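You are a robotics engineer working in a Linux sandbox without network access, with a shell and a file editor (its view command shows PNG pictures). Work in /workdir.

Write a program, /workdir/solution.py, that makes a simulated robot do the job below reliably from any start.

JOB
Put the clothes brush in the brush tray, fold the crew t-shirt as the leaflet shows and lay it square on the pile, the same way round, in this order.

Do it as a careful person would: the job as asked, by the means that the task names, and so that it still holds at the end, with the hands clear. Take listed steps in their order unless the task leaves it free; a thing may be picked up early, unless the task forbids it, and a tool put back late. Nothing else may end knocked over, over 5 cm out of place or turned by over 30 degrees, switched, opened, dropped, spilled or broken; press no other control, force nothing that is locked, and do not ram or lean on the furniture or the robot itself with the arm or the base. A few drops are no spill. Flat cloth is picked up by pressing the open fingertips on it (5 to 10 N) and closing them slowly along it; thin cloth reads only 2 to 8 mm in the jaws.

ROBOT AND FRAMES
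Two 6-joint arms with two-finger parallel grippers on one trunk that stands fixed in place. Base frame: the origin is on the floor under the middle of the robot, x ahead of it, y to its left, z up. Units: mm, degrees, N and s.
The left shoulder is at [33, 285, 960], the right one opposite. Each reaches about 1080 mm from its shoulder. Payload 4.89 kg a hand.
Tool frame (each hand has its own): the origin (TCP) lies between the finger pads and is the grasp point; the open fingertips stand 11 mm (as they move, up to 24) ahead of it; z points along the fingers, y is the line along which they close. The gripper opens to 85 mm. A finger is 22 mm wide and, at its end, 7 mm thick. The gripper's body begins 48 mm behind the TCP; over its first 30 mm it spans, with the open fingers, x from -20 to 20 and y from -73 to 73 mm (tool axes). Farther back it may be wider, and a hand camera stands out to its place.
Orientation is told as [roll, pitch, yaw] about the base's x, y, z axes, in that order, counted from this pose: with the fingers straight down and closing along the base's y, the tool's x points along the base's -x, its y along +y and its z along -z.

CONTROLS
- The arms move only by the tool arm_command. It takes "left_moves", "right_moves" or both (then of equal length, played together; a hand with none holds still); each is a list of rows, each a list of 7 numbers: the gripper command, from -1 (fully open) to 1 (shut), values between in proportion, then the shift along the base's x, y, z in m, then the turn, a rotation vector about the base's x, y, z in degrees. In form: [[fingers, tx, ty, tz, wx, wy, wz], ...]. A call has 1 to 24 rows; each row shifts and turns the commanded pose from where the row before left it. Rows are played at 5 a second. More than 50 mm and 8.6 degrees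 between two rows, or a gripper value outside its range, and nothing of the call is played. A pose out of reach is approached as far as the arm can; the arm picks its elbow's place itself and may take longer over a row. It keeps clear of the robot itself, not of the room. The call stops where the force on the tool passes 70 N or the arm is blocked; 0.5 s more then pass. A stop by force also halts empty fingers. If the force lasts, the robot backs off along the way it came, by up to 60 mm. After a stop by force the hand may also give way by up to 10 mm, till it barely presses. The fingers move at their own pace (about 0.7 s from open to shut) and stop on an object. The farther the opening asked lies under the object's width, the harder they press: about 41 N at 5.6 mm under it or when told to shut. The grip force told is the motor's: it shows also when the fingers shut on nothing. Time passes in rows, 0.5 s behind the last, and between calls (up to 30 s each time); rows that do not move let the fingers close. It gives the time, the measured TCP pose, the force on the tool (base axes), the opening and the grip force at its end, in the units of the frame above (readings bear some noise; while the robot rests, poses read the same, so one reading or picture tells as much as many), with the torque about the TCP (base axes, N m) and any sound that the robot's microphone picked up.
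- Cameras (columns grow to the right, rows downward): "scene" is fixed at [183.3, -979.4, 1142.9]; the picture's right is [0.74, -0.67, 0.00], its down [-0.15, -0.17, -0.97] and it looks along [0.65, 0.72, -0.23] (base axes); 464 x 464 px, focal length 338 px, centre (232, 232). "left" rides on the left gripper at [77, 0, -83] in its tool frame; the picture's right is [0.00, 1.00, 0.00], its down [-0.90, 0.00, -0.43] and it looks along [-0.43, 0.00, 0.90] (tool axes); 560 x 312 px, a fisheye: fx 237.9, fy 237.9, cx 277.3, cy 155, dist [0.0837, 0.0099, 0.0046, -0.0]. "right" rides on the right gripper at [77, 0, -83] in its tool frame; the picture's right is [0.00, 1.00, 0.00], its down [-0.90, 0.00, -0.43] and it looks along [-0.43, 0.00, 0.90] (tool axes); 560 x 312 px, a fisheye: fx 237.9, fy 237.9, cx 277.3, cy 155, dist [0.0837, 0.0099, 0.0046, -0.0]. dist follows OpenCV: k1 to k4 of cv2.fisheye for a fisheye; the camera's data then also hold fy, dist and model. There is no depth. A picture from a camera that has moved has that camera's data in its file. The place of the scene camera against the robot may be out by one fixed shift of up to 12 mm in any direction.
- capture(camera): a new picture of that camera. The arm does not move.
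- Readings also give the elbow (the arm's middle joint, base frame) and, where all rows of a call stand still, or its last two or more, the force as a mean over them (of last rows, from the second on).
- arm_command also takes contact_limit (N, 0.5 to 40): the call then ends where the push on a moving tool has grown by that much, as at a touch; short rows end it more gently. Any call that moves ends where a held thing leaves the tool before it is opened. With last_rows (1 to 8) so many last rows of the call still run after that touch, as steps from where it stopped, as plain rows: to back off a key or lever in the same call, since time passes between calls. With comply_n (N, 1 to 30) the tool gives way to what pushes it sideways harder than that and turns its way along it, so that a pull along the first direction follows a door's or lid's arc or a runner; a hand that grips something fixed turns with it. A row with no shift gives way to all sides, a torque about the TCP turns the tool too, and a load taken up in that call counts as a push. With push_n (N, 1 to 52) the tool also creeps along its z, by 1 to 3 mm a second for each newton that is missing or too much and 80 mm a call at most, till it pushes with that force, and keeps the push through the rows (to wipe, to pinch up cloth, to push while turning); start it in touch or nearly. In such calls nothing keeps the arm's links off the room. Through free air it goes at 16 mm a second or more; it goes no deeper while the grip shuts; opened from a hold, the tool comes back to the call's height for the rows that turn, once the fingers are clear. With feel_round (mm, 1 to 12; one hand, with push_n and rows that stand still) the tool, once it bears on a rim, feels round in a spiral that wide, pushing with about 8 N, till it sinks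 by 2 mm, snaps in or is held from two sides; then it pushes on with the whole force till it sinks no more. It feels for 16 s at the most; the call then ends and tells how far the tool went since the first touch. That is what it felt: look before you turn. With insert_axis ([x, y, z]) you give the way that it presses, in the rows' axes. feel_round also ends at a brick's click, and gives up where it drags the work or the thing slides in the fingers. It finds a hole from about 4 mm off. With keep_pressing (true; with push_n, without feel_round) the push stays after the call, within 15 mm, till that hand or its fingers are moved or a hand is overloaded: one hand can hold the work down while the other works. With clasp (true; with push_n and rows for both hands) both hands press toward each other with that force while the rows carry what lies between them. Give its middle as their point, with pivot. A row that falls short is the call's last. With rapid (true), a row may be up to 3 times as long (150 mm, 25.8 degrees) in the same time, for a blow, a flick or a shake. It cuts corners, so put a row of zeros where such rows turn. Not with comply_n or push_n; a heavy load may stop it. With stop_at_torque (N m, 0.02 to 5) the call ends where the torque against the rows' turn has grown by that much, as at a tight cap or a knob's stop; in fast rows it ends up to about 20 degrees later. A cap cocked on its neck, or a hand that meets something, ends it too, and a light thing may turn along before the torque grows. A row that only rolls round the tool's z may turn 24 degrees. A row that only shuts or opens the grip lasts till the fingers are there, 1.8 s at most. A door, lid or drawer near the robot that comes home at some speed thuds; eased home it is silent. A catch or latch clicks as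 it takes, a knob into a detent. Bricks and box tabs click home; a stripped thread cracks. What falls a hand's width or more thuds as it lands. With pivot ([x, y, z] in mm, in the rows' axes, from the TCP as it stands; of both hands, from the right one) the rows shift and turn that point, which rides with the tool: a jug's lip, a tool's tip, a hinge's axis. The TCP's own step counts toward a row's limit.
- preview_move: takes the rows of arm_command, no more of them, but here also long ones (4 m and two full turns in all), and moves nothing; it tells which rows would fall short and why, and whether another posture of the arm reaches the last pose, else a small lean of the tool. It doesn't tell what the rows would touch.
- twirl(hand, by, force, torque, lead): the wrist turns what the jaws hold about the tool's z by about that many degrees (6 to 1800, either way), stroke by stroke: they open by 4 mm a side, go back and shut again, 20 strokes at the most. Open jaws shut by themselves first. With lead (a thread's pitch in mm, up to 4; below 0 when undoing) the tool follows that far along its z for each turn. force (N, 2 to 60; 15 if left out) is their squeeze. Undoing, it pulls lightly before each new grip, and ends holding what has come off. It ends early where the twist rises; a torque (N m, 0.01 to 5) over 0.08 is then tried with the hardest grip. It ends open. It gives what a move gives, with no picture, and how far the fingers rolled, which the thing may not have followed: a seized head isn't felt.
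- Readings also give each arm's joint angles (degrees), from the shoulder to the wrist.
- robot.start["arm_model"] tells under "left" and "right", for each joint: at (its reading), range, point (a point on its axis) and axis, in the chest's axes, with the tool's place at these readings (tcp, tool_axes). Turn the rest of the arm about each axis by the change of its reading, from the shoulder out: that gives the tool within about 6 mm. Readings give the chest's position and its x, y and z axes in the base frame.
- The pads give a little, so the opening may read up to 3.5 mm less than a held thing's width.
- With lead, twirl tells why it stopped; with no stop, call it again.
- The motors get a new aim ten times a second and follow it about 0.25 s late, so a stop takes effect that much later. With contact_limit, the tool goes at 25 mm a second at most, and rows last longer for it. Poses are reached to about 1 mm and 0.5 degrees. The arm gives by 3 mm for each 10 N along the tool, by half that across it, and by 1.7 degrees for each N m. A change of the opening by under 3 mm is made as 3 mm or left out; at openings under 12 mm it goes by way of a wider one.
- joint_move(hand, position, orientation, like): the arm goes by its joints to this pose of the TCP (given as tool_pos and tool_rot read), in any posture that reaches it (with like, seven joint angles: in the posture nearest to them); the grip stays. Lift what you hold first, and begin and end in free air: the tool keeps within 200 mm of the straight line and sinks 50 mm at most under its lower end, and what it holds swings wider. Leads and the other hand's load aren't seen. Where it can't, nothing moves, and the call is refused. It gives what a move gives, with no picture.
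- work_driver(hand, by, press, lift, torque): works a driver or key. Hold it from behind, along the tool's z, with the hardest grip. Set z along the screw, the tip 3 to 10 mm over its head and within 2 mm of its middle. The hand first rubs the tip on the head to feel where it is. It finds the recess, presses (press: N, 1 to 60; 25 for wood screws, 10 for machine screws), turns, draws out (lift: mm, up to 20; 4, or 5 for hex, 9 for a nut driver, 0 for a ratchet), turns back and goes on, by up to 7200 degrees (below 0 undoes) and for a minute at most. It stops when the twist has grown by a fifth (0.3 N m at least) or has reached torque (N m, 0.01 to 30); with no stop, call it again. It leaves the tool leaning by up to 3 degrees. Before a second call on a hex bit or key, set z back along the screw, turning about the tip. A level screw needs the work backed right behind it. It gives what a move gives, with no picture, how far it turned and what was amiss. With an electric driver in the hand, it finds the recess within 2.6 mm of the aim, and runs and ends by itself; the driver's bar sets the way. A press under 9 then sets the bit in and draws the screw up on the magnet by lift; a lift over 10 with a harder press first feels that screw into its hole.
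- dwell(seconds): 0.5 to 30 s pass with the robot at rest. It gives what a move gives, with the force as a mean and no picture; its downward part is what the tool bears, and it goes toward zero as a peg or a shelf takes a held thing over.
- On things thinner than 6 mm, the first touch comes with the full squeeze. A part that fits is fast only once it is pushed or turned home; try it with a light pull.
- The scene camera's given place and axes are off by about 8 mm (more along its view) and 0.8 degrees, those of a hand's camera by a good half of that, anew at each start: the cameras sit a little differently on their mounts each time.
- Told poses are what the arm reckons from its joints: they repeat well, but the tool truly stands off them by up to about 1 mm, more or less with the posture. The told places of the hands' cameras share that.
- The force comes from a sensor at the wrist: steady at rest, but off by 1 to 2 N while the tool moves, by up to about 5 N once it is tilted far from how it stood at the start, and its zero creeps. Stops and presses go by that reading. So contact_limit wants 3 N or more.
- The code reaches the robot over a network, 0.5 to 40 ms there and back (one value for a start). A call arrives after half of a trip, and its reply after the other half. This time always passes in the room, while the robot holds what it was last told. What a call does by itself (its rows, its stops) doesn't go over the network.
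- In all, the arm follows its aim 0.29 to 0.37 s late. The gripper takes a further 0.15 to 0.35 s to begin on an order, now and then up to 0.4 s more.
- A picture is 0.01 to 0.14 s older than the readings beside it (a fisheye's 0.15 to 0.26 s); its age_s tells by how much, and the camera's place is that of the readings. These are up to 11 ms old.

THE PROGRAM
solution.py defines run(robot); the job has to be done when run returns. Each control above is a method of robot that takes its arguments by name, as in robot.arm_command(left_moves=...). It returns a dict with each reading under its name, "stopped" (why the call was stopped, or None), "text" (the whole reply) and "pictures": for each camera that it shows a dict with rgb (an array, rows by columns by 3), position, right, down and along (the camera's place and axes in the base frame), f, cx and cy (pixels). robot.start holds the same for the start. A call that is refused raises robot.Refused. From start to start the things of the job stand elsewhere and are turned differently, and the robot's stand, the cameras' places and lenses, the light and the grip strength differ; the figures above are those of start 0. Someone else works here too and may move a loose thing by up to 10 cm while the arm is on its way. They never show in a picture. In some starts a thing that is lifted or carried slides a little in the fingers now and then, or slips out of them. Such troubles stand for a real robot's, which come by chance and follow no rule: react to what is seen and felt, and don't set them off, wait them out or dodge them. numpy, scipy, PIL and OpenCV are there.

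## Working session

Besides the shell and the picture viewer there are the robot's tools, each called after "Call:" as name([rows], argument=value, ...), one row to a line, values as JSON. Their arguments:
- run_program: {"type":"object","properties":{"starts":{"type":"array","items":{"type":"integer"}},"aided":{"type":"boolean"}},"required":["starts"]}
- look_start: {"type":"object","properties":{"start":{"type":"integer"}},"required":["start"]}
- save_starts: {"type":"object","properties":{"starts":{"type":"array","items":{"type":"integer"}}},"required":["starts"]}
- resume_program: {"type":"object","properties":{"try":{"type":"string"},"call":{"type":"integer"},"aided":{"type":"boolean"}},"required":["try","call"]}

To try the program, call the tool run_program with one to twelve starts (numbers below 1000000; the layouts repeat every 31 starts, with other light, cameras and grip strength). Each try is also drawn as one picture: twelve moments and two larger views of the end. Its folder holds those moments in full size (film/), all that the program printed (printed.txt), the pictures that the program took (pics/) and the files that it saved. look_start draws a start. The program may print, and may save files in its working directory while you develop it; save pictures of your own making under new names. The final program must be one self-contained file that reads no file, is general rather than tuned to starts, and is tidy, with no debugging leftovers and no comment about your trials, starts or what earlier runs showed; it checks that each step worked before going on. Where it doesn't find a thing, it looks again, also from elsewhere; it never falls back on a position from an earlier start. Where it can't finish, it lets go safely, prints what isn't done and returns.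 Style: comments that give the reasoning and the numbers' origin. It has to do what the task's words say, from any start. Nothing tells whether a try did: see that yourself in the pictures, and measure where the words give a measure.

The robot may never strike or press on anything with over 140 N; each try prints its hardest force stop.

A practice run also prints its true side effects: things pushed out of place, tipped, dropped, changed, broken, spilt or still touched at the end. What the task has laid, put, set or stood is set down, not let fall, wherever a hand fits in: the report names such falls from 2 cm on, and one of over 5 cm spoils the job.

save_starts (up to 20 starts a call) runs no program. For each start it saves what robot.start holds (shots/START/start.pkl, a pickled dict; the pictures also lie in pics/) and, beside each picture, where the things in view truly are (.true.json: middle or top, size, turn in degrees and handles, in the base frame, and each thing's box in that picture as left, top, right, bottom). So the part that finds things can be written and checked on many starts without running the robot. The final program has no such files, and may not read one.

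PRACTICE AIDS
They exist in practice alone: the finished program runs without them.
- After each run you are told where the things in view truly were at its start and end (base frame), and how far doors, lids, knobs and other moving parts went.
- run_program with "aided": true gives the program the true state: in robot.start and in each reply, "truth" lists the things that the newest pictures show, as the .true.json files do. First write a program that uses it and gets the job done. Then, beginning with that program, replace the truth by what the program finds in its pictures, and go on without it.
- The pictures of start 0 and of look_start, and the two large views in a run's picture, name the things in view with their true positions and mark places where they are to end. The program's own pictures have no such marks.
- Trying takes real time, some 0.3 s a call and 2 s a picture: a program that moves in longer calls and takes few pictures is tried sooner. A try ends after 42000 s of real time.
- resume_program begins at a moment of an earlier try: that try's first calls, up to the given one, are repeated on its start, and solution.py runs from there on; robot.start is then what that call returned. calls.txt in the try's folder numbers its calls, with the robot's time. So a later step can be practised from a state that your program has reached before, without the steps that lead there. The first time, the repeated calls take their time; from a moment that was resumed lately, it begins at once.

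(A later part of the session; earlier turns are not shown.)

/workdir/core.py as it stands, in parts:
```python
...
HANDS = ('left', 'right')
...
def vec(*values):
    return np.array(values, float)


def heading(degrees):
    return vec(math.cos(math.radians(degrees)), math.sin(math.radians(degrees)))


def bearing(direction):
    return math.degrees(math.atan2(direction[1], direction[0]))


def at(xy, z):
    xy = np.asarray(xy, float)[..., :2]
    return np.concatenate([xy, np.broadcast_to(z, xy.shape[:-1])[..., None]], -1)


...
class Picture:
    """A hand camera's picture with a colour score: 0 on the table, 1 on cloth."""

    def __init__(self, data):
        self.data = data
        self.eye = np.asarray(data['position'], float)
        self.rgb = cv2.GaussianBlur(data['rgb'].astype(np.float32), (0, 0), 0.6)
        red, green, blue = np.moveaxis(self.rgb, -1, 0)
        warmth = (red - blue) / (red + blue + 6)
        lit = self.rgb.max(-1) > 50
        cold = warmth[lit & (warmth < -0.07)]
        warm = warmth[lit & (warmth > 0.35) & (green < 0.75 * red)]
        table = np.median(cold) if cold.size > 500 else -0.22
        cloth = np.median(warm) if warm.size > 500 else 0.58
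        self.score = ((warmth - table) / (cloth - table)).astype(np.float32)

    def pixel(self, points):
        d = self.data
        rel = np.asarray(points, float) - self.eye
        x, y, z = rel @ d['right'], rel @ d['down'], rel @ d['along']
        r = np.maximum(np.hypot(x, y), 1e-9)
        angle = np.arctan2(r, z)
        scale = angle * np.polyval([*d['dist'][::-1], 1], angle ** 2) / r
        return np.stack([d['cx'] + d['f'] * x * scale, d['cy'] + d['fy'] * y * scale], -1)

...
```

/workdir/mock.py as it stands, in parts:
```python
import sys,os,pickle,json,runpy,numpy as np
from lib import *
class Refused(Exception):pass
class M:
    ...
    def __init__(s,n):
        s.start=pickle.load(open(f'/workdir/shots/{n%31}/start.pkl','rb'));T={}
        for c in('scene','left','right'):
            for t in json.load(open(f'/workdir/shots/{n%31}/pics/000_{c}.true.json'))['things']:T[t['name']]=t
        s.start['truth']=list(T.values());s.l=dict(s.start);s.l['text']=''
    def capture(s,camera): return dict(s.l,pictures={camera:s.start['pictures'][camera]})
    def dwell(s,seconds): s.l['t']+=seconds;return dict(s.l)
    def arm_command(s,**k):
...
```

View /workdir/v/a.png

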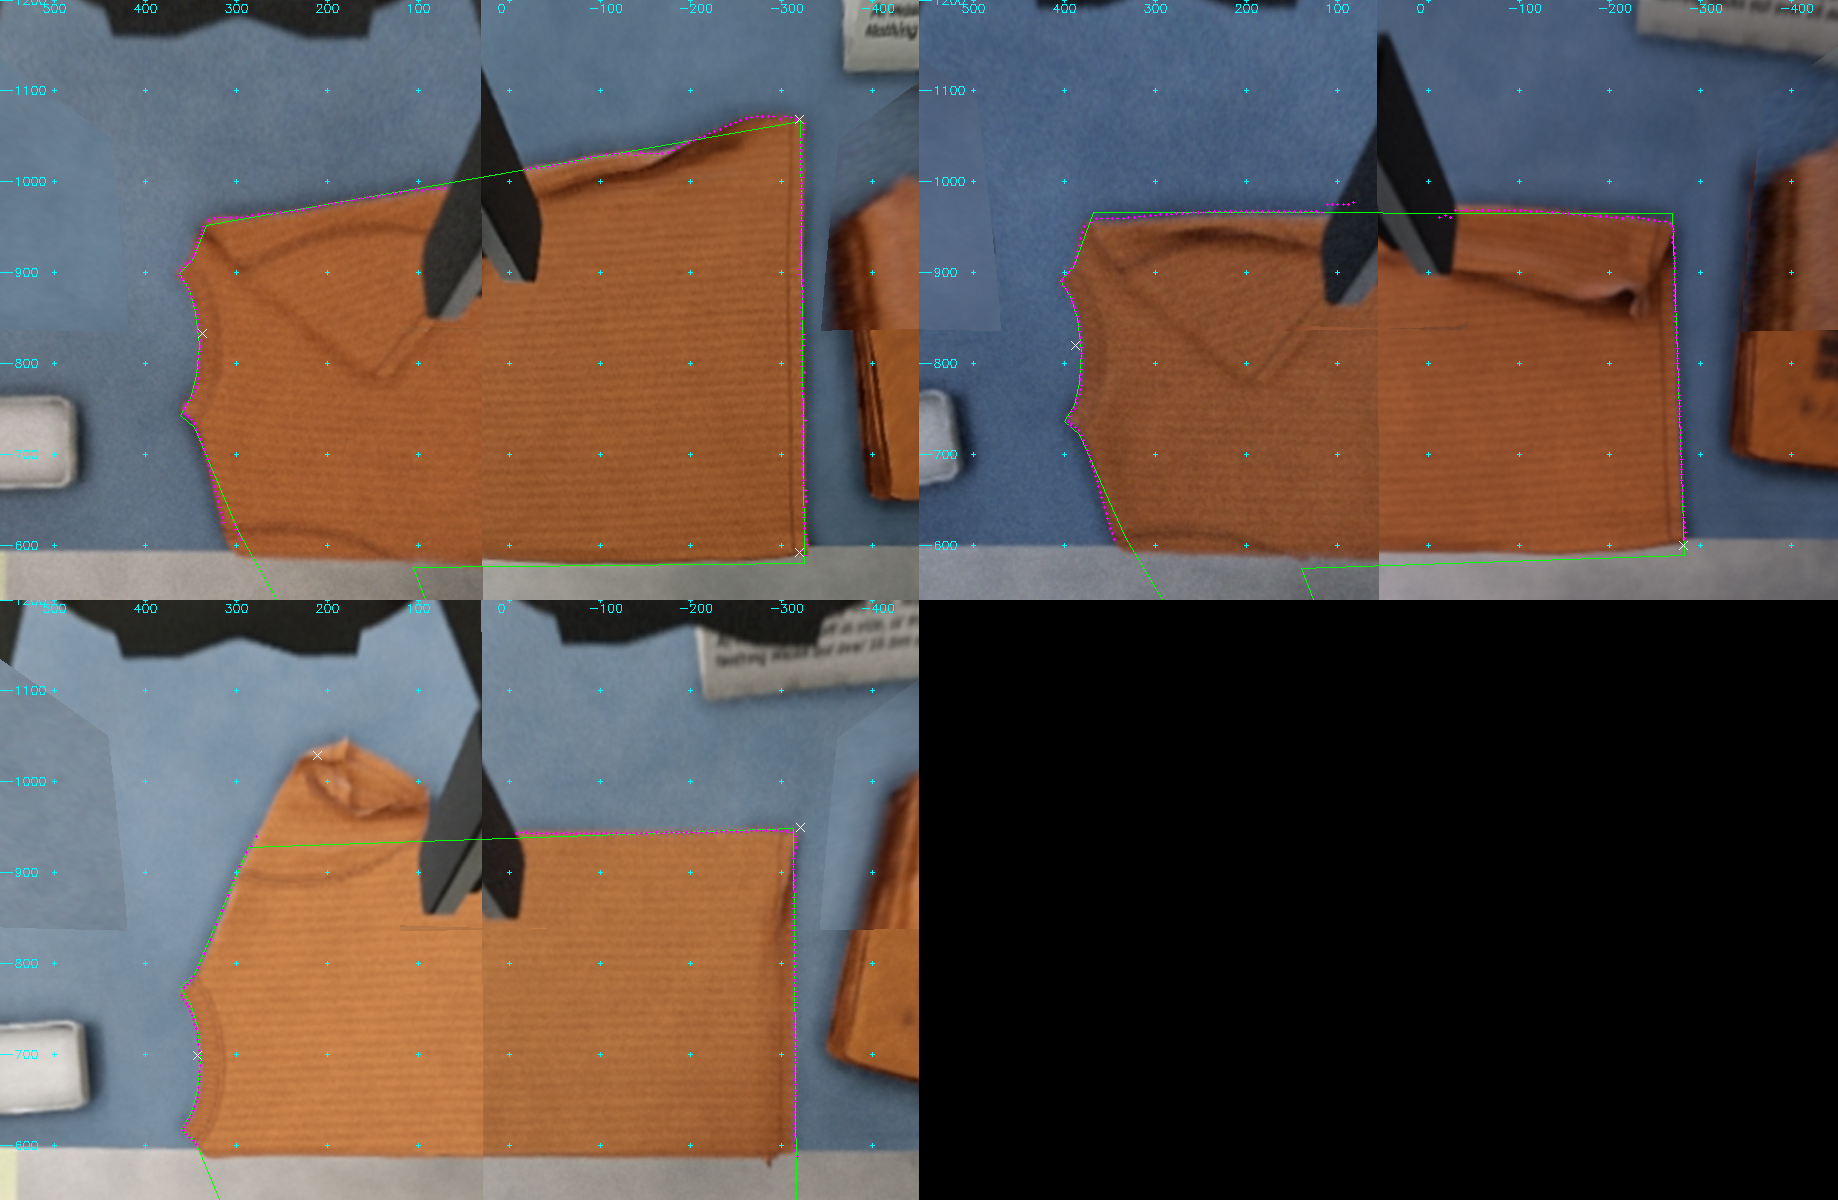

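```bash
cd /workdir; cat > arms.py <<'E'


# ---------------------------------------------------------------- arms

TIP = 23.0
BASE = {'left': vec(60, 420, 960), 'right': vec(60, -420, 960)}
DOWN = np.diag([-1.0, 1.0, -1.0])
CAMERA = vec(77, 0, -83)


class GiveUp(Exception):
    pass


def tool(yaw=0.0, tilt=0.0, toward=0.0):
    """Fingers down, closing along y turned by yaw; then the tips swung by tilt toward a bearing."""
    swing = Rotation.from_rotvec(at(heading(toward - 90), 0.0) * tilt, degrees=True)
    return (swing * Rotation.from_euler('z', yaw, degrees=True)).as_matrix() @ DOWN


def stretch(hand, tip, turn):
    wrist = np.asarray(tip, float) - (TIP + 242) * turn[:, 2] - BASE[hand]
    side = 1 if hand == 'left' else -1
    plane = bearing(wrist) + side * math.degrees(math.asin(134 / max(np.hypot(*wrist[:2]), 135)))
    normal = at(heading(plane + 90), 0.0)
    link = np.cross(turn[:, 2], normal)
    return np.linalg.norm(wrist - normal * (wrist @ normal) - 100 * link / np.linalg.norm(link))


def reaches(hand, tip, turn):
    return stretch(hand, tip, turn) <= 805


def leaning(hand, tip, yaw, toward=None, least=0):
    """The most upright turn with which the hand reaches tip (failing that, the best one)."""
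    if toward is None:
        toward = bearing(tip[:2] - BASE[hand][:2]) + (8 if hand == 'left' else -8)
    turns = [tool(yaw, tilt, toward) for tilt in range(least, 62, 2)]
    return min(turns, key=lambda turn: max(stretch(hand, tip, turn), 798))


class Arms:
    def __init__(self, robot):
        self.robot, self.now = robot, robot.start
        self.aim = {hand: self.pose(hand) for hand in HANDS}
        self.jaw = {hand: (0.0 if self.now[hand + '_gripper_force'] > 2 else self.gap(hand)) for hand in HANDS}
        self.mount = {hand: np.zeros(6) for hand in HANDS}

    def pose(self, hand):
        turn = Rotation.from_euler('xyz', self.now[hand + '_tool_rot'], degrees=True).as_matrix() @ DOWN
        return vec(*self.now[hand + '_tool_pos']) + TIP * turn[:, 2], turn

    def tip(self, hand):
        return self.aim[hand][0].copy()

    def turn(self, hand):
        return self.aim[hand][1]

    def gap(self, hand):
        return self.now[hand + '_finger_gap']

    def force(self, hand):
        return vec(*self.now[hand + '_ft_force'])

    def picture(self, hand):
        self.now = self.robot.capture(camera=hand)
        return Picture(self.now['pictures'][hand], self.mount[hand])

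    def move(self, *ways, step=45.0, **options):
        """Each way maps a hand to (tip, turn, gap); None keeps a value. Returns why it stopped, or None."""
        hands = [hand for hand in HANDS if any(hand in way for way in ways)]
        rows = {hand: [] for hand in hands}
        for way in ways:
            count, legs = 1, {}
            for hand in hands:
                tip, turn, gap = (*way.get(hand, ()), None, None, None)[:3]
                old_tip, old_turn = self.aim[hand]
                tip = old_tip if tip is None else np.asarray(tip, float)
                turn = old_turn if turn is None else turn
                shift = tip - old_tip - TIP * (turn[:, 2] - old_turn[:, 2])
                spin = Rotation.from_matrix(turn @ old_turn.T).as_rotvec(degrees=True)
                count = max(count, math.ceil(np.linalg.norm(shift) / way.get('step', step)),
                            math.ceil(np.linalg.norm(spin) / 8.4))
                self.aim[hand] = tip, turn
                self.jaw[hand] = self.jaw[hand] if gap is None else gap
                legs[hand] = shift / 1000, spin
            for hand, (shift, spin) in legs.items():
                fingers = float(np.clip(1 - self.jaw[hand] / 42.5, -1, 1))
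                rows[hand] += [[fingers, *map(float, shift / count), *map(float, spin / count)]] * count
        total = len(rows[hands[0]])
        size = math.ceil(total / math.ceil(total / 14))
        for first in range(0, total, size):
            self.now = self.robot.arm_command(**{hand + '_moves': rows[hand][first:first + size] for hand in hands},
                                              **options)
            if self.now['stopped']:
                break
        for hand in hands:
            if self.now['stopped'] or np.linalg.norm(self.pose(hand)[0] - self.aim[hand][0]) > 9:
                log('   !off', hand, self.now['stopped'], self.aim[hand][0], self.pose(hand)[0], self.now['text'][:300])
                self.aim[hand] = self.pose(hand)
        return self.now['stopped']

    def go(self, step=45.0, contact_limit=None, **way):
        return self.move(way, step=step, **({'contact_limit': contact_limit} if contact_limit else {}))


def eye_at(eye, yaw, tilt):
    """Hand pose that puts the camera at eye, the open fingers swung by tilt toward the picture's bottom."""
    turn = tool(yaw, tilt, yaw)
    return eye - turn @ CAMERA + TIP * turn[:, 2], turn, 85
E
cat > dev.py <<'E'


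import time, os, re
np.set_printoptions(precision=1, suppress=True, linewidth=200)
T0 = time.time()
def log(*a):
    with open('log.txt', 'a') as f: print(*a, file=f)
def start_no(): return int(re.findall(r'start(\d+)', os.getcwd())[-1])
def truth(r):
    t = r.get('truth', [])
    return t if isinstance(t, list) else t['things']
def rep(arms, m=''):
    l = arms.now
    log(f"{m} t={l['t']} real={time.time()-T0:.0f}", *[f"{h[0]}:{arms.pose(h)[0]} F{l[h+'_ft_force']} gap {l[h+'_finger_gap']}/{l[h+'_gripper_force']}" for h in HANDS], l['stopped'] or '')
def logtruth(arms, only=None):
    for t in truth(arms.now):
        if only and only not in t['name']: continue
        log('   truth', {k: v for k, v in t.items() if k not in ('box',)})
def scene(arms):
    arms.now = arms.robot.capture(camera='scene'); logtruth(arms, 'orange crew t-shirt')
E
python - <<'E'
s=open('core.py').read()
s=s.replace('''    def __init__(self, data):
        self.data = data
        self.eye = np.asarray(data['position'], float)
''','''    def __init__(self, data, mount=np.zeros(6)):
        self.data = data
        told = np.transpose([data['right'], data['down'], data['along']])
        self.axes = told @ Rotation.from_rotvec(mount[:3], degrees=True).as_matrix()
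        self.eye = data['position'] + told @ mount[3:]
''').replace('''        rel = np.asarray(points, float) - self.eye
        x, y, z = rel @ d['right'], rel @ d['down'], rel @ d['along']
''','''        x, y, z = np.moveaxis((np.asarray(points, float) - self.eye) @ self.axes, -1, 0)
''')
open('core.py','w').write(s)
E
cat > main.py <<'E'


def run(robot):
    arms = Arms(robot)
    eyes = {'left': vec(600, 380, 1290), 'right': vec(600, -300, 1290)}
    for yaws in ((-90, 90), (0, 0)):
        arms.go(**{h: eye_at(eyes[h], y, 7.5) for h, y in zip(HANDS, yaws)})
        for h in HANDS:
            arms.picture(h); logtruth(arms)
        rep(arms)
    T = {t['name']: t for t in truth(arms.now)}
    pile = [t for t in truth(arms.now) if 'folded' in t['name']][0]['centre']
    tray, brush = T['brush tray'], T['clothes brush']
    heap = T['orange crew t-shirt']['neck']
    arms.go(right=eye_at(vec(pile[0], pile[1], 1220), 90, -10), left=eye_at(vec(*tray['centre'][:2], 1040), 0, -10))
    for h in HANDS:
        arms.picture(h); logtruth(arms)
    rep(arms)
    arms.go(right=(vec(*brush['centre'][:2], 920), tool(brush['yaw'] + 90)), left=eye_at(vec(heap[0] - 250, heap[1], 1130), 0, 7.5))
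    for h in HANDS:
        arms.picture(h); logtruth(arms)
    rep(arms)
E
cat > mk.sh <<'E'
cat core.py arms.py "$@" > solution.py
E
sh mk.sh dev.py main.py; sed -i 's/^from lib import \*/from oldlib import */' mock.py; python - <<'E'
s=open('/workdir/mock.py').read()
s=s.replace("s.start['truth']=list(T.values())","T.setdefault('folded crew t-shirt',dict(name='folded crew t-shirt',centre=[T['clothes brush']['centre'][0]+15,T['clothes brush']['centre'][1]-5,770],yaw=-90));s.start['truth']=list(T.values())")
open('/workdir/mock.py','w').write(s)
E
python mock.py 0 6 23 24 13
```

```text
== start 0
!!REACH left [ 869.   58. 1058.] 816
== start 6
!!REACH right [ 865. -306. 1142.] 824
!!REACH right [ 885. -307. 1133.] 837
!!REACH right [ 905. -308. 1125.] 850
!!REACH left [ 919.  208. 1058.] 812
!!REACH right [ 903. -314. 1105.] 841
!!REACH right [ 902. -320. 1084.] 831
!!REACH right [ 900. -326. 1064.] 821
== start 23
!!REACH right [ 854. -266. 1142.] 821
!!REACH right [ 872. -262. 1133.] 835
!!REACH right [ 891. -259. 1125.] 848
!!REACH right [ 889. -265. 1105.] 838
!!REACH right [ 888. -271. 1084.] 828
!!REACH right [ 886. -277. 1064.] 817
== start 24
!!REACH right [ 871. -325. 1125.] 818
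== start 13
!!REACH right [ 860. -295. 1150.] 824
!!REACH right [ 882. -294. 1142.] 840
!!REACH right [ 903. -293. 1133.] 855
!!REACH right [ 925. -293. 1125.] 871
!!REACH left [ 919.  208. 1058.] 812
!!REACH right [ 924. -298. 1107.] 862
!!REACH right [ 922. -304. 1089.] 854
!!REACH right [ 920. -310. 1070.] 845
!!REACH right [ 919. -315. 1052.] 836
!!REACH right [ 918. -321. 1034.] 826
!!REACH right [ 916. -326. 1016.] 817
```

```bash
cd /workdir; sed -i 's/eye_at(vec(pile\[0\], pile\[1\], 1220), 90, -10)/eye_at(vec(pile[0] - 70, pile[1], 1210), -90, -10)/; s/heap\[0\] - 250, heap\[1\], 1130/heap[0] - 280, heap[1], 1100/' main.py; sh mk.sh dev.py main.py; python mock.py $(seq 0 30) | grep -B1 REACH | head -20
```

```text
(no output)
```

Call:
run_program(starts=[0,1,3,5,6,7,11,13,14,19,23,24], aided=true)

```text
start 0: the program crashed; ended at 3 s after 3 calls; force stops 0; side effects: none; picture: runs/009_start0/film.png
truly, at the start (base frame, mm): clothes brush middle [821.0, -484.0, 796.0], turned -78.0 degrees; crew tray top [726.0, 347.0, 744.0], turned 8.0 degrees; orange crew t-shirt middle [845.0, 15.0, 749.0], its own corners (two of the hem, then the upper outer ends) [[927.0, -86.0, 775.0], [772.0, 81.0, 765.0], [892.0, -300.0, 741.0], [832.0, 367.0, 741.0]], the middle of its top edge [1032.0, 58.0, 742.0], 50% lying open; brush tray middle [726.0, 347.0, 751.0], turned 8.0 degrees
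truly, at the end (base frame, mm): clothes brush middle [821.0, -484.0, 796.0], turned -78.0 degrees; crew tray top [726.0, 347.0, 744.0], turned 8.0 degrees; orange crew t-shirt middle [845.0, 15.0, 749.0], its own corners (two of the hem, then the upper outer ends) [[927.0, -86.0, 775.0], [772.0, 81.0, 765.0], [892.0, -300.0, 741.0], [832.0, 367.0, 741.0]], the middle of its top edge [1032.0, 58.0, 742.0], 50% lying open
Traceback (most recent call last):
  File "solution.py", line 289, in run
    rep(arms)
    ~~~^^^^^^
  File "solution.py", line 273, in rep
    log(f"{m} t={l['t']} real={time.time()-T0:.0f}", *[f"{h[0]}:{arms.pose(h)[0]} F{l[h+'_ft_force']} gap {l[h+'_finger_gap']}/{l[h+'_gripper_force']}" for h in HANDS], l['stopped'] or '')
                 ~^^^^^
KeyError: 't'

start 1: the program crashed; ended at 3 s after 3 calls; force stops 0; side effects: none; picture: runs/009_start1/film.png
truly, at the start (base frame, mm): clothes brush middle [838.0, -384.0, 796.0], turned -85.0 degrees; crew tray top [698.0, 391.0, 744.0], turned -21.0 degrees; orange crew t-shirt middle [845.0, 115.0, 749.0], its own corners (two of the hem, then the upper outer ends) [[927.0, 14.0, 775.0], [772.0, 181.0, 765.0], [892.0, -200.0, 741.0], [832.0, 467.0, 741.0]], the middle of its top edge [1032.0, 158.0, 742.0], 50% lying open; brush tray middle [698.0, 391.0, 751.0], turned -21.0 degrees
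truly, at the end (base frame, mm): clothes brush middle [838.0, -384.0, 796.0], turned -85.0 degrees; crew tray top [698.0, 391.0, 744.0], turned -21.0 degrees; orange crew t-shirt middle [845.0, 115.0, 749.0], its own corners (two of the hem, then the upper outer ends) [[927.0, 14.0, 775.0], [772.0, 181.0, 765.0], [892.0, -200.0, 741.0], [832.0, 467.0, 741.0]], the middle of its top edge [1032.0, 158.0, 742.0], 50% lying open
Traceback (most recent call last):
  File "solution.py", line 289, in run
    rep(arms)
    ~~~^^^^^^
  File "solution.py", line 273, in rep
    log(f"{m} t={l['t']} real={time.time()-T0:.0f}", *[f"{h[0]}:{arms.pose(h)[0]} F{l[h+'_ft_force']} gap {l[h+'_finger_gap']}/{l[h+'_gripper_force']}" for h in HANDS], l['stopped'] or '')
                 ~^^^^^
KeyError: 't'

start 3: the program crashed; ended at 3 s after 3 calls; force stops 0; side effects: none; picture: runs/009_start3/film.png
truly, at the start (base frame, mm): clothes brush middle [850.0, -380.0, 796.0], turned -81.0 degrees; crew tray top [694.0, 403.0, 744.0], turned -16.0 degrees; orange crew t-shirt middle [845.0, 115.0, 749.0], its own corners (two of the hem, then the upper outer ends) [[927.0, 14.0, 775.0], [772.0, 181.0, 765.0], [892.0, -200.0, 741.0], [832.0, 467.0, 741.0]], the middle of its top edge [1032.0, 158.0, 742.0], 50% lying open; brush tray middle [694.0, 403.0, 751.0], turned -16.0 degrees; folded crew t-shirt middle [861.0, -393.0, 769.0], turned -92.0 degrees; folded crew t-shirt middle [866.0, -392.0, 749.0], turned -94.0 degrees
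truly, at the end (base frame, mm): clothes brush middle [850.0, -380.0, 796.0], turned -81.0 degrees; crew tray top [694.0, 403.0, 744.0], turned -16.0 degrees; orange crew t-shirt middle [845.0, 115.0, 749.0], its own corners (two of the hem, then the upper outer ends) [[927.0, 14.0, 775.0], [772.0, 181.0, 765.0], [892.0, -200.0, 741.0], [832.0, 467.0, 741.0]], the middle of its top edge [1032.0, 158.0, 742.0], 50% lying open
Traceback (most recent call last):
  File "solution.py", line 289, in run
    rep(arms)
    ~~~^^^^^^
  File "solution.py", line 273, in rep
    log(f"{m} t={l['t']} real={time.time()-T0:.0f}", *[f"{h[0]}:{arms.pose(h)[0]} F{l[h+'_ft_force']} gap {l[h+'_finger_gap']}/{l[h+'_gripper_force']}" for h in HANDS], l['stopped'] or '')
                 ~^^^^^
KeyError: 't'

start 5: the program crashed; ended at 3 s after 3 calls; force stops 0; side effects: none; picture: runs/009_start5/film.png
truly, at the start (base frame, mm): clothes brush middle [846.0, -402.0, 796.0], turned -69.0 degrees; crew tray top [697.0, 404.0, 744.0], turned -22.0 degrees; orange crew t-shirt middle [845.0, 115.0, 749.0], its own corners (two of the hem, then the upper outer ends) [[927.0, 14.0, 775.0], [772.0, 181.0, 765.0], [892.0, -200.0, 741.0], [832.0, 467.0, 741.0]], the middle of its top edge [1032.0, 158.0, 742.0], 50% lying open; brush tray middle [697.0, 404.0, 751.0], turned -22.0 degrees
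truly, at the end (base frame, mm): clothes brush middle [846.0, -402.0, 796.0], turned -69.0 degrees; crew tray top [697.0, 404.0, 744.0], turned -22.0 degrees; orange crew t-shirt middle [845.0, 115.0, 749.0], its own corners (two of the hem, then the upper outer ends) [[927.0, 14.0, 775.0], [772.0, 181.0, 765.0], [892.0, -200.0, 741.0], [832.0, 467.0, 741.0]], the middle of its top edge [1032.0, 158.0, 742.0], 50% lying open
Traceback (most recent call last):
  File "solution.py", line 289, in run
    rep(arms)
    ~~~^^^^^^
  File "solution.py", line 273, in rep
    log(f"{m} t={l['t']} real={time.time()-T0:.0f}", *[f"{h[0]}:{arms.pose(h)[0]} F{l[h+'_ft_force']} gap {l[h+'_finger_gap']}/{l[h+'_gripper_force']}" for h in HANDS], l['stopped'] or '')
                 ~^^^^^
KeyError: 't'

start 6: the program crashed; ended at 4 s after 3 calls; force stops 0; side effects: none; picture: runs/009_start6/film.png
truly, at the start (base frame, mm): clothes brush middle [890.0, -364.0, 796.0], turned -67.0 degrees; crew tray top [753.0, 386.0, 744.0], turned -7.0 degrees; orange crew t-shirt middle [895.0, 165.0, 749.0], its own corners (two of the hem, then the upper outer ends) [[977.0, 64.0, 775.0], [822.0, 231.0, 765.0], [942.0, -150.0, 741.0], [882.0, 517.0, 741.0]], the middle of its top edge [1082.0, 208.0, 742.0], 50% lying open; brush tray middle [753.0, 386.0, 751.0], turned -7.0 degrees
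truly, at the end (base frame, mm): clothes brush middle [890.0, -364.0, 796.0], turned -67.0 degrees; crew tray top [753.0, 386.0, 744.0], turned -7.0 degrees; orange crew t-shirt middle [895.0, 165.0, 749.0], its own corners (two of the hem, then the upper outer ends) [[977.0, 64.0, 775.0], [822.0, 231.0, 765.0], [942.0, -150.0, 741.0], [882.0, 517.0, 741.0]], the middle of its top edge [1082.0, 208.0, 742.0], 50% lying open
Traceback (most recent call last):
  File "solution.py", line 289, in run
    rep(arms)
    ~~~^^^^^^
  File "solution.py", line 273, in rep
    log(f"{m} t={l['t']} real={time.time()-T0:.0f}", *[f"{h[0]}:{arms.pose(h)[0]} F{l[h+'_ft_force']} gap {l[h+'_finger_gap']}/{l[h+'_gripper_force']}" for h in HANDS], l['stopped'] or '')
                 ~^^^^^
KeyError: 't'

start 7: the program crashed; ended at 3 s after 3 calls; force stops 0; side effects: none; picture: runs/009_start7/film.png
truly, at the start (base frame, mm): clothes brush middle [830.0, -501.0, 796.0], turned -73.0 degrees; crew tray top [720.0, 348.0, 744.0], turned 1.0 degrees; orange crew t-shirt middle [845.0, 15.0, 749.0], its own corners (two of the hem, then the upper outer ends) [[927.0, -86.0, 775.0], [772.0, 81.0, 765.0], [892.0, -300.0, 741.0], [832.0, 367.0, 741.0]], the middle of its top edge [1032.0, 58.0, 742.0], 50% lying open; brush tray middle [720.0, 348.0, 751.0], turned 1.0 degrees; folded crew t-shirt middle [842.0, -512.0, 769.0], turned -83.0 degrees; folded crew t-shirt middle [845.0, -501.0, 749.0], turned -86.0 degrees
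truly, at the end (base frame, mm): clothes brush middle [830.0, -501.0, 796.0], turned -73.0 degrees; crew tray top [720.0, 348.0, 744.0], turned 1.0 degrees; orange crew t-shirt middle [845.0, 15.0, 749.0], its own corners (two of the hem, then the upper outer ends) [[927.0, -86.0, 775.0], [772.0, 81.0, 765.0], [892.0, -300.0, 741.0], [832.0, 367.0, 741.0]], the middle of its top edge [1032.0, 58.0, 742.0], 50% lying open
Traceback (most recent call last):
  File "solution.py", line 289, in run
    rep(arms)
    ~~~^^^^^^
  File "solution.py", line 273, in rep
    log(f"{m} t={l['t']} real={time.time()-T0:.0f}", *[f"{h[0]}:{arms.pose(h)[0]} F{l[h+'_ft_force']} gap {l[h+'_finger_gap']}/{l[h+'_gripper_force']}" for h in HANDS], l['stopped'] or '')
                 ~^^^^^
KeyError: 't'

start 11: the program crashed; ended at 3 s after 3 calls; force stops 0; side effects: none; picture: runs/009_start11/film.png
truly, at the start (base frame, mm): clothes brush middle [845.0, -322.0, 796.0], turned -64.0 degrees; crew tray top [680.0, 484.0, 744.0], turned -3.0 degrees; orange crew t-shirt middle [845.0, 215.0, 749.0], its own corners (two of the hem, then the upper outer ends) [[927.0, 114.0, 775.0], [772.0, 281.0, 765.0], [892.0, -100.0, 741.0], [833.0, 567.0, 741.0]], the middle of its top edge [1032.0, 258.0, 742.0], 50% lying open; brush tray middle [680.0, 484.0, 751.0], turned -3.0 degrees
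truly, at the end (base frame, mm): clothes brush middle [845.0, -322.0, 796.0], turned -64.0 degrees; crew tray top [680.0, 484.0, 744.0], turned -3.0 degrees; orange crew t-shirt middle [845.0, 215.0, 749.0], its own corners (two of the hem, then the upper outer ends) [[927.0, 114.0, 775.0], [772.0, 281.0, 765.0], [892.0, -100.0, 741.0], [833.0, 567.0, 741.0]], the middle of its top edge [1032.0, 258.0, 742.0], 50% lying open
Traceback (most recent call last):
  File "solution.py", line 289, in run
    rep(arms)
    ~~~^^^^^^
  File "solution.py", line 273, in rep
    log(f"{m} t={l['t']} real={time.time()-T0:.0f}", *[f"{h[0]}:{arms.pose(h)[0]} F{l[h+'_ft_force']} gap {l[h+'_finger_gap']}/{l[h+'_gripper_force']}" for h in HANDS], l['stopped'] or '')
                 ~^^^^^
KeyError: 't'

start 13: the program crashed; ended at 3 s after 3 calls; force stops 0; side effects: none; picture: runs/009_start13/film.png
truly, at the start (base frame, mm): clothes brush middle [910.0, -349.0, 796.0], turned -76.0 degrees; crew tray top [736.0, 390.0, 744.0], turned -1.0 degrees; orange crew t-shirt middle [895.0, 165.0, 749.0], its own corners (two of the hem, then the upper outer ends) [[977.0, 64.0, 775.0], [822.0, 231.0, 765.0], [942.0, -150.0, 741.0], [882.0, 517.0, 741.0]], the middle of its top edge [1082.0, 208.0, 742.0], 50% lying open; brush tray middle [736.0, 390.0, 751.0], turned -1.0 degrees
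truly, at the end (base frame, mm): clothes brush middle [910.0, -349.0, 796.0], turned -76.0 degrees; crew tray top [736.0, 390.0, 744.0], turned -1.0 degrees; orange crew t-shirt middle [895.0, 165.0, 749.0], its own corners (two of the hem, then the upper outer ends) [[977.0, 64.0, 775.0], [822.0, 231.0, 765.0], [942.0, -150.0, 741.0], [882.0, 517.0, 741.0]], the middle of its top edge [1082.0, 208.0, 742.0], 50% lying open
Traceback (most recent call last):
  File "solution.py", line 289, in run
    rep(arms)
    ~~~^^^^^^
  File "solution.py", line 273, in rep
    log(f"{m} t={l['t']} real={time.time()-T0:.0f}", *[f"{h[0]}:{arms.pose(h)[0]} F{l[h+'_ft_force']} gap {l[h+'_finger_gap']}/{l[h+'_gripper_force']}" for h in HANDS], l['stopped'] or '')
                 ~^^^^^
KeyError: 't'

start 14: the program crashed; ended at 3 s after 3 calls; force stops 0; side effects: none; picture: runs/009_start14/film.png
truly, at the start (base frame, mm): clothes brush middle [859.0, -419.0, 796.0], turned -72.0 degrees; crew tray top [677.0, 416.0, 744.0], turned -6.0 degrees; orange crew t-shirt middle [845.0, 115.0, 749.0], its own corners (two of the hem, then the upper outer ends) [[927.0, 14.0, 775.0], [772.0, 181.0, 765.0], [892.0, -200.0, 741.0], [832.0, 467.0, 741.0]], the middle of its top edge [1032.0, 158.0, 742.0], 50% lying open; brush tray middle [677.0, 416.0, 751.0], turned -6.0 degrees
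truly, at the end (base frame, mm): clothes brush middle [859.0, -419.0, 796.0], turned -72.0 degrees; crew tray top [677.0, 416.0, 744.0], turned -6.0 degrees; orange crew t-shirt middle [845.0, 115.0, 749.0], its own corners (two of the hem, then the upper outer ends) [[927.0, 14.0, 775.0], [772.0, 181.0, 765.0], [892.0, -200.0, 741.0], [832.0, 467.0, 741.0]], the middle of its top edge [1032.0, 158.0, 742.0], 50% lying open
Traceback (most recent call last):
  File "solution.py", line 289, in run
    rep(arms)
    ~~~^^^^^^
  File "solution.py", line 273, in rep
    log(f"{m} t={l['t']} real={time.time()-T0:.0f}", *[f"{h[0]}:{arms.pose(h)[0]} F{l[h+'_ft_force']} gap {l[h+'_finger_gap']}/{l[h+'_gripper_force']}" for h in HANDS], l['stopped'] or '')
                 ~^^^^^
KeyError: 't'

start 19: the program crashed; ended at 3 s after 3 calls; force stops 0; side effects: none; picture: runs/009_start19/film.png
truly, at the start (base frame, mm): clothes brush middle [851.0, -472.0, 796.0], turned -82.0 degrees; crew tray top [709.0, 315.0, 744.0], turned 10.0 degrees; orange crew t-shirt middle [845.0, 65.0, 749.0], its own corners (two of the hem, then the upper outer ends) [[927.0, -36.0, 775.0], [772.0, 131.0, 765.0], [892.0, -250.0, 741.0], [832.0, 417.0, 741.0]], the middle of its top edge [1032.0, 108.0, 742.0], 50% lying open; brush tray middle [709.0, 315.0, 751.0], turned 10.0 degrees
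truly, at the end (base frame, mm): clothes brush middle [851.0, -472.0, 796.0], turned -82.0 degrees; crew tray top [709.0, 315.0, 744.0], turned 10.0 degrees; orange crew t-shirt middle [845.0, 65.0, 749.0], its own corners (two of the hem, then the upper outer ends) [[927.0, -36.0, 775.0], [772.0, 131.0, 765.0], [892.0, -250.0, 741.0], [832.0, 417.0, 741.0]], the middle of its top edge [1032.0, 108.0, 742.0], 50% lying open
Traceback (most recent call last):
  File "solution.py", line 289, in run
    rep(arms)
    ~~~^^^^^^
  File "solution.py", line 273, in rep
    log(f"{m} t={l['t']} real={time.time()-T0:.0f}", *[f"{h[0]}:{arms.pose(h)[0]} F{l[h+'_ft_force']} gap {l[h+'_finger_gap']}/{l[h+'_gripper_force']}" for h in HANDS], l['stopped'] or '')
                 ~^^^^^
KeyError: 't'

start 23: the program crashed; ended at 3 s after 3 calls; force stops 0; side effects: none; picture: runs/009_start23/film.png
truly, at the start (base frame, mm): clothes brush middle [876.0, -315.0, 796.0], turned -75.0 degrees; crew tray top [746.0, 529.0, 744.0], turned -17.0 degrees; orange crew t-shirt middle [895.0, 215.0, 749.0], its own corners (two of the hem, then the upper outer ends) [[977.0, 114.0, 775.0], [822.0, 281.0, 765.0], [942.0, -100.0, 741.0], [883.0, 567.0, 741.0]], the middle of its top edge [1082.0, 258.0, 742.0], 50% lying open; brush tray middle [746.0, 529.0, 751.0], turned -17.0 degrees
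truly, at the end (base frame, mm): clothes brush middle [876.0, -315.0, 796.0], turned -75.0 degrees; crew tray top [746.0, 529.0, 744.0], turned -17.0 degrees; orange crew t-shirt middle [895.0, 215.0, 749.0], its own corners (two of the hem, then the upper outer ends) [[977.0, 114.0, 775.0], [822.0, 281.0, 765.0], [942.0, -100.0, 741.0], [883.0, 567.0, 741.0]], the middle of its top edge [1082.0, 258.0, 742.0], 50% lying open
Traceback (most recent call last):
  File "solution.py", line 289, in run
    rep(arms)
    ~~~^^^^^^
  File "solution.py", line 273, in rep
    log(f"{m} t={l['t']} real={time.time()-T0:.0f}", *[f"{h[0]}:{arms.pose(h)[0]} F{l[h+'_ft_force']} gap {l[h+'_finger_gap']}/{l[h+'_gripper_force']}" for h in HANDS], l['stopped'] or '')
                 ~^^^^^
KeyError: 't'

start 24: the program crashed; ended at 3 s after 3 calls; force stops 0; side effects: none; picture: runs/009_start24/film.png
truly, at the start (base frame, mm): clothes brush middle [855.0, -376.0, 796.0], turned -80.0 degrees; crew tray top [707.0, 481.0, 744.0], turned -3.0 degrees; orange crew t-shirt middle [845.0, 165.0, 749.0], its own corners (two of the hem, then the upper outer ends) [[927.0, 64.0, 775.0], [772.0, 231.0, 765.0], [892.0, -150.0, 741.0], [832.0, 517.0, 741.0]], the middle of its top edge [1032.0, 208.0, 742.0], 50% lying open; brush tray middle [707.0, 481.0, 751.0], turned -3.0 degrees; folded crew t-shirt middle [866.0, -388.0, 769.0], turned -91.0 degrees; folded crew t-shirt middle [871.0, -386.0, 749.0], turned -93.0 degrees
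truly, at the end (base frame, mm): clothes brush middle [855.0, -376.0, 796.0], turned -80.0 degrees; crew tray top [707.0, 481.0, 744.0], turned -3.0 degrees; orange crew t-shirt middle [845.0, 165.0, 749.0], its own corners (two of the hem, then the upper outer ends) [[927.0, 64.0, 775.0], [772.0, 231.0, 765.0], [892.0, -150.0, 741.0], [832.0, 517.0, 741.0]], the middle of its top edge [1032.0, 208.0, 742.0], 50% lying open
Traceback (most recent call last):
  File "solution.py", line 289, in run
    rep(arms)
    ~~~^^^^^^
  File "solution.py", line 273, in rep
    log(f"{m} t={l['t']} real={time.time()-T0:.0f}", *[f"{h[0]}:{arms.pose(h)[0]} F{l[h+'_ft_force']} gap {l[h+'_finger_gap']}/{l[h+'_gripper_force']}" for h in HANDS], l['stopped'] or '')
                 ~^^^^^
KeyError: 't'
```

```bash
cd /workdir
python - <<'E'
s=open('arms.py').read()
s=s.replace('''        self.now = self.robot.capture(camera=hand)
        return Picture(self.now['pictures'][hand], self.mount[hand])''','''        self.shot = self.robot.capture(camera=hand)
        return Picture(self.shot['pictures'][hand], self.mount[hand])''')
open('arms.py','w').write(s)
s=open('dev.py').read()
s=s.replace("truth(arms.now)","truth(arms.shot)").replace("arms.now = arms.robot.capture","arms.shot = arms.robot.capture")
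open('dev.py','w').write(s)
s=open('main.py').read()
s=s.replace("truth(arms.now)","truth(arms.shot)").replace("    T = {t['name']: t for t in truth(arms.shot)}","    T = {t['name']: t for t in truth(robot.start) + truth(arms.shot)}").replace("pile = [t for t in truth(arms.shot) if 'folded' in t['name']][0]['centre']","pile = vec(*T['clothes brush']['centre']) + vec(14, -8, 0)")
open('main.py','w').write(s)
s=open('mock.py').read()
s=s.replace("return dict(s.l,pictures={camera:s.start['pictures'][camera]})","return dict(truth=s.start['truth'],pictures={camera:s.start['pictures'][camera]})")
open('mock.py','w').write(s)
E
sh mk.sh dev.py main.py; python mock.py 0 23; tail -5 runs/009_start3/log.txt | cut -c1-250
```

```text
== start 0
== start 23
   truth {'name': 'crew tray', 'top': [694.0, 403.0, 744.0], 'size': [89.0, 174.0], 'yaw': -16.0}
   truth {'name': 'orange crew t-shirt', 'centre': [845.0, 115.0, 749.0], 'corners': [[871.0, -217.0, 742.0], [1051.0, 238.0, 742.0], [805.0, 470.0, 742.0], [650.0, -10.0, 742.0]], 'top_z': 811.0, 'own_corners': [[927.0, 14.0, 775.0], [772.0, 181.0, 
   truth {'name': 'clothes brush', 'centre': [850.0, -380.0, 796.0], 'size': [42.0, 130.0, 33.0], 'yaw': -81.0, 'tilt': 0, 'foot_top_z': [779.0, 812.0]}
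   truth {'name': 'crew tray', 'top': [694.0, 403.0, 744.0], 'size': [89.0, 174.0], 'yaw': -16.0}
   truth {'name': 'orange crew t-shirt', 'centre': [845.0, 115.0, 749.0], 'corners': [[871.0, -217.0, 742.0], [1051.0, 238.0, 742.0], [805.0, 470.0, 742.0], [650.0, -10.0, 742.0]], 'top_z': 811.0, 'own_corners': [[927.0, 14.0, 775.0], [772.0, 181.0, 
```

Call:
run_program(starts=[3,6,7,14,19,23], aided=true)

```text
start 3: the program ran to its end; ended at 12 s after 12 calls; force stops 0; side effects: none; picture: runs/010_start3/film.png
truly, at the start (base frame, mm): clothes brush middle [850.0, -380.0, 796.0], turned -81.0 degrees; crew tray top [694.0, 403.0, 744.0], turned -16.0 degrees; orange crew t-shirt middle [845.0, 115.0, 749.0], its own corners (two of the hem, then the upper outer ends) [[927.0, 14.0, 775.0], [772.0, 181.0, 765.0], [892.0, -200.0, 741.0], [832.0, 467.0, 741.0]], the middle of its top edge [1032.0, 158.0, 742.0], 50% lying open; brush tray middle [694.0, 403.0, 751.0], turned -16.0 degrees; folded crew t-shirt middle [861.0, -393.0, 769.0], turned -92.0 degrees; folded crew t-shirt middle [866.0, -392.0, 749.0], turned -94.0 degrees
truly, at the end (base frame, mm): clothes brush middle [850.0, -380.0, 796.0], turned -81.0 degrees; crew tray top [694.0, 403.0, 744.0], turned -16.0 degrees; orange crew t-shirt middle [845.0, 115.0, 749.0], its own corners (two of the hem, then the upper outer ends) [[927.0, 14.0, 775.0], [772.0, 181.0, 765.0], [892.0, -200.0, 741.0], [832.0, 467.0, 741.0]], the middle of its top edge [1032.0, 158.0, 742.0], 50% lying open; folded crew t-shirt middle [861.0, -393.0, 769.0], turned -92.0 degrees; folded crew t-shirt middle [866.0, -392.0, 749.0], turned -94.0 degrees; shirt leaflet middle [1213.0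, -413.0, 873.0], turned -88.0 degrees; brush tray middle [694.0, 403.0, 751.0], turned -16.0 degrees

start 6: the program ran to its end; ended at 14 s after 12 calls; force stops 0; side effects: none; picture: runs/010_start6/film.png
truly, at the start (base frame, mm): clothes brush middle [890.0, -364.0, 796.0], turned -67.0 degrees; crew tray top [753.0, 386.0, 744.0], turned -7.0 degrees; orange crew t-shirt middle [895.0, 165.0, 749.0], its own corners (two of the hem, then the upper outer ends) [[977.0, 64.0, 775.0], [822.0, 231.0, 765.0], [942.0, -150.0, 741.0], [882.0, 517.0, 741.0]], the middle of its top edge [1082.0, 208.0, 742.0], 50% lying open; brush tray middle [753.0, 386.0, 751.0], turned -7.0 degrees
truly, at the end (base frame, mm): clothes brush middle [890.0, -364.0, 796.0], turned -67.0 degrees; crew tray top [753.0, 386.0, 744.0], turned -7.0 degrees; orange crew t-shirt middle [895.0, 165.0, 749.0], its own corners (two of the hem, then the upper outer ends) [[977.0, 64.0, 775.0], [822.0, 231.0, 765.0], [942.0, -150.0, 741.0], [882.0, 517.0, 741.0]], the middle of its top edge [1082.0, 208.0, 742.0], 50% lying open; folded crew t-shirt middle [904.0, -374.0, 769.0], turned -77.0 degrees; folded crew t-shirt middle [905.0, -364.0, 749.0], turned -80.0 degrees; brush tray middle [753.0, 386.0, 751.0], turned -7.0 degrees; shirt leaflet middle [1310.0, -383.0, 873.0], turned -88.0 degrees

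start 7: the program ran to its end; ended at 13 s after 12 calls; force stops 0; side effects: none; picture: runs/010_start7/film.png
truly, at the start (base frame, mm): clothes brush middle [830.0, -501.0, 796.0], turned -73.0 degrees; crew tray top [720.0, 348.0, 744.0], turned 1.0 degrees; orange crew t-shirt middle [845.0, 15.0, 749.0], its own corners (two of the hem, then the upper outer ends) [[927.0, -86.0, 775.0], [772.0, 81.0, 765.0], [892.0, -300.0, 741.0], [832.0, 367.0, 741.0]], the middle of its top edge [1032.0, 58.0, 742.0], 50% lying open; brush tray middle [720.0, 348.0, 751.0], turned 1.0 degrees; folded crew t-shirt middle [842.0, -512.0, 769.0], turned -83.0 degrees; folded crew t-shirt middle [845.0, -501.0, 749.0], turned -86.0 degrees
truly, at the end (base frame, mm): clothes brush middle [830.0, -501.0, 796.0], turned -73.0 degrees; crew tray top [720.0, 348.0, 744.0], turned 1.0 degrees; orange crew t-shirt middle [845.0, 15.0, 749.0], its own corners (two of the hem, then the upper outer ends) [[927.0, -86.0, 775.0], [772.0, 81.0, 765.0], [892.0, -300.0, 741.0], [832.0, 367.0, 741.0]], the middle of its top edge [1032.0, 58.0, 742.0], 50% lying open; folded crew t-shirt middle [842.0, -512.0, 769.0], turned -83.0 degrees; folded crew t-shirt middle [845.0, -501.0, 749.0], turned -86.0 degrees; shirt leaflet middle [1225.0, -574.0, 873.0], turned -89.0 degrees; brush tray middle [720.0, 348.0, 751.0], turned 1.0 degrees

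start 14: the program ran to its end; ended at 12 s after 12 calls; force stops 0; side effects: none; picture: runs/010_start14/film.png
truly, at the start (base frame, mm): clothes brush middle [859.0, -419.0, 796.0], turned -72.0 degrees; crew tray top [677.0, 416.0, 744.0], turned -6.0 degrees; orange crew t-shirt middle [845.0, 115.0, 749.0], its own corners (two of the hem, then the upper outer ends) [[927.0, 14.0, 775.0], [772.0, 181.0, 765.0], [892.0, -200.0, 741.0], [832.0, 467.0, 741.0]], the middle of its top edge [1032.0, 158.0, 742.0], 50% lying open; brush tray middle [677.0, 416.0, 751.0], turned -6.0 degrees
truly, at the end (base frame, mm): clothes brush middle [859.0, -419.0, 796.0], turned -72.0 degrees; crew tray top [677.0, 416.0, 744.0], turned -6.0 degrees; orange crew t-shirt middle [845.0, 115.0, 749.0], its own corners (two of the hem, then the upper outer ends) [[927.0, 14.0, 775.0], [772.0, 181.0, 765.0], [892.0, -200.0, 741.0], [832.0, 467.0, 741.0]], the middle of its top edge [1032.0, 158.0, 742.0], 50% lying open; folded crew t-shirt middle [871.0, -430.0, 769.0], turned -82.0 degrees; folded crew t-shirt middle [874.0, -418.0, 749.0], turned -85.0 degrees; shirt leaflet middle [1223.0, -347.0, 873.0], turned -87.0 degrees; brush tray middle [677.0, 416.0, 751.0], turned -6.0 degrees

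start 19: the program ran to its end; ended at 12 s after 12 calls; force stops 0; side effects: none; picture: runs/010_start19/film.png
truly, at the start (base frame, mm): clothes brush middle [851.0, -472.0, 796.0], turned -82.0 degrees; crew tray top [709.0, 315.0, 744.0], turned 10.0 degrees; orange crew t-shirt middle [845.0, 65.0, 749.0], its own corners (two of the hem, then the upper outer ends) [[927.0, -36.0, 775.0], [772.0, 131.0, 765.0], [892.0, -250.0, 741.0], [832.0, 417.0, 741.0]], the middle of its top edge [1032.0, 108.0, 742.0], 50% lying open; brush tray middle [709.0, 315.0, 751.0], turned 10.0 degrees
truly, at the end (base frame, mm): clothes brush middle [851.0, -472.0, 796.0], turned -82.0 degrees; crew tray top [709.0, 315.0, 744.0], turned 10.0 degrees; orange crew t-shirt middle [845.0, 65.0, 749.0], its own corners (two of the hem, then the upper outer ends) [[927.0, -36.0, 775.0], [772.0, 131.0, 765.0], [892.0, -250.0, 741.0], [832.0, 417.0, 741.0]], the middle of its top edge [1032.0, 108.0, 742.0], 50% lying open; folded crew t-shirt middle [861.0, -485.0, 769.0], turned -93.0 degrees; folded crew t-shirt middle [866.0, -486.0, 749.0], turned -96.0 degrees; brush tray middle [709.0, 315.0, 751.0], turned 10.0 degrees; shirt leaflet middle [1230.0, -447.0, 873.0], turned -97.0 degrees

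start 23: the program ran to its end; ended at 13 s after 12 calls; force stops 0; side effects: none; picture: runs/010_start23/film.png
truly, at the start (base frame, mm): clothes brush middle [876.0, -315.0, 796.0], turned -75.0 degrees; crew tray top [746.0, 529.0, 744.0], turned -17.0 degrees; orange crew t-shirt middle [895.0, 215.0, 749.0], its own corners (two of the hem, then the upper outer ends) [[977.0, 114.0, 775.0], [822.0, 281.0, 765.0], [942.0, -100.0, 741.0], [883.0, 567.0, 741.0]], the middle of its top edge [1082.0, 258.0, 742.0], 50% lying open; brush tray middle [746.0, 529.0, 751.0], turned -17.0 degrees
truly, at the end (base frame, mm): clothes brush middle [876.0, -315.0, 796.0], turned -75.0 degrees; crew tray top [746.0, 529.0, 744.0], turned -17.0 degrees; orange crew t-shirt middle [895.0, 215.0, 749.0], its own corners (two of the hem, then the upper outer ends) [[977.0, 114.0, 775.0], [822.0, 281.0, 765.0], [942.0, -100.0, 741.0], [883.0, 567.0, 741.0]], the middle of its top edge [1082.0, 258.0, 742.0], 50% lying open; folded crew t-shirt middle [888.0, -327.0, 769.0], turned -86.0 degrees; folded crew t-shirt middle [892.0, -319.0, 749.0], turned -89.0 degrees; shirt leaflet middle [1283.0, -293.0, 873.0], turned -79.0 degrees; brush tray middle [746.0, 529.0, 751.0], turned -17.0 degrees
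```

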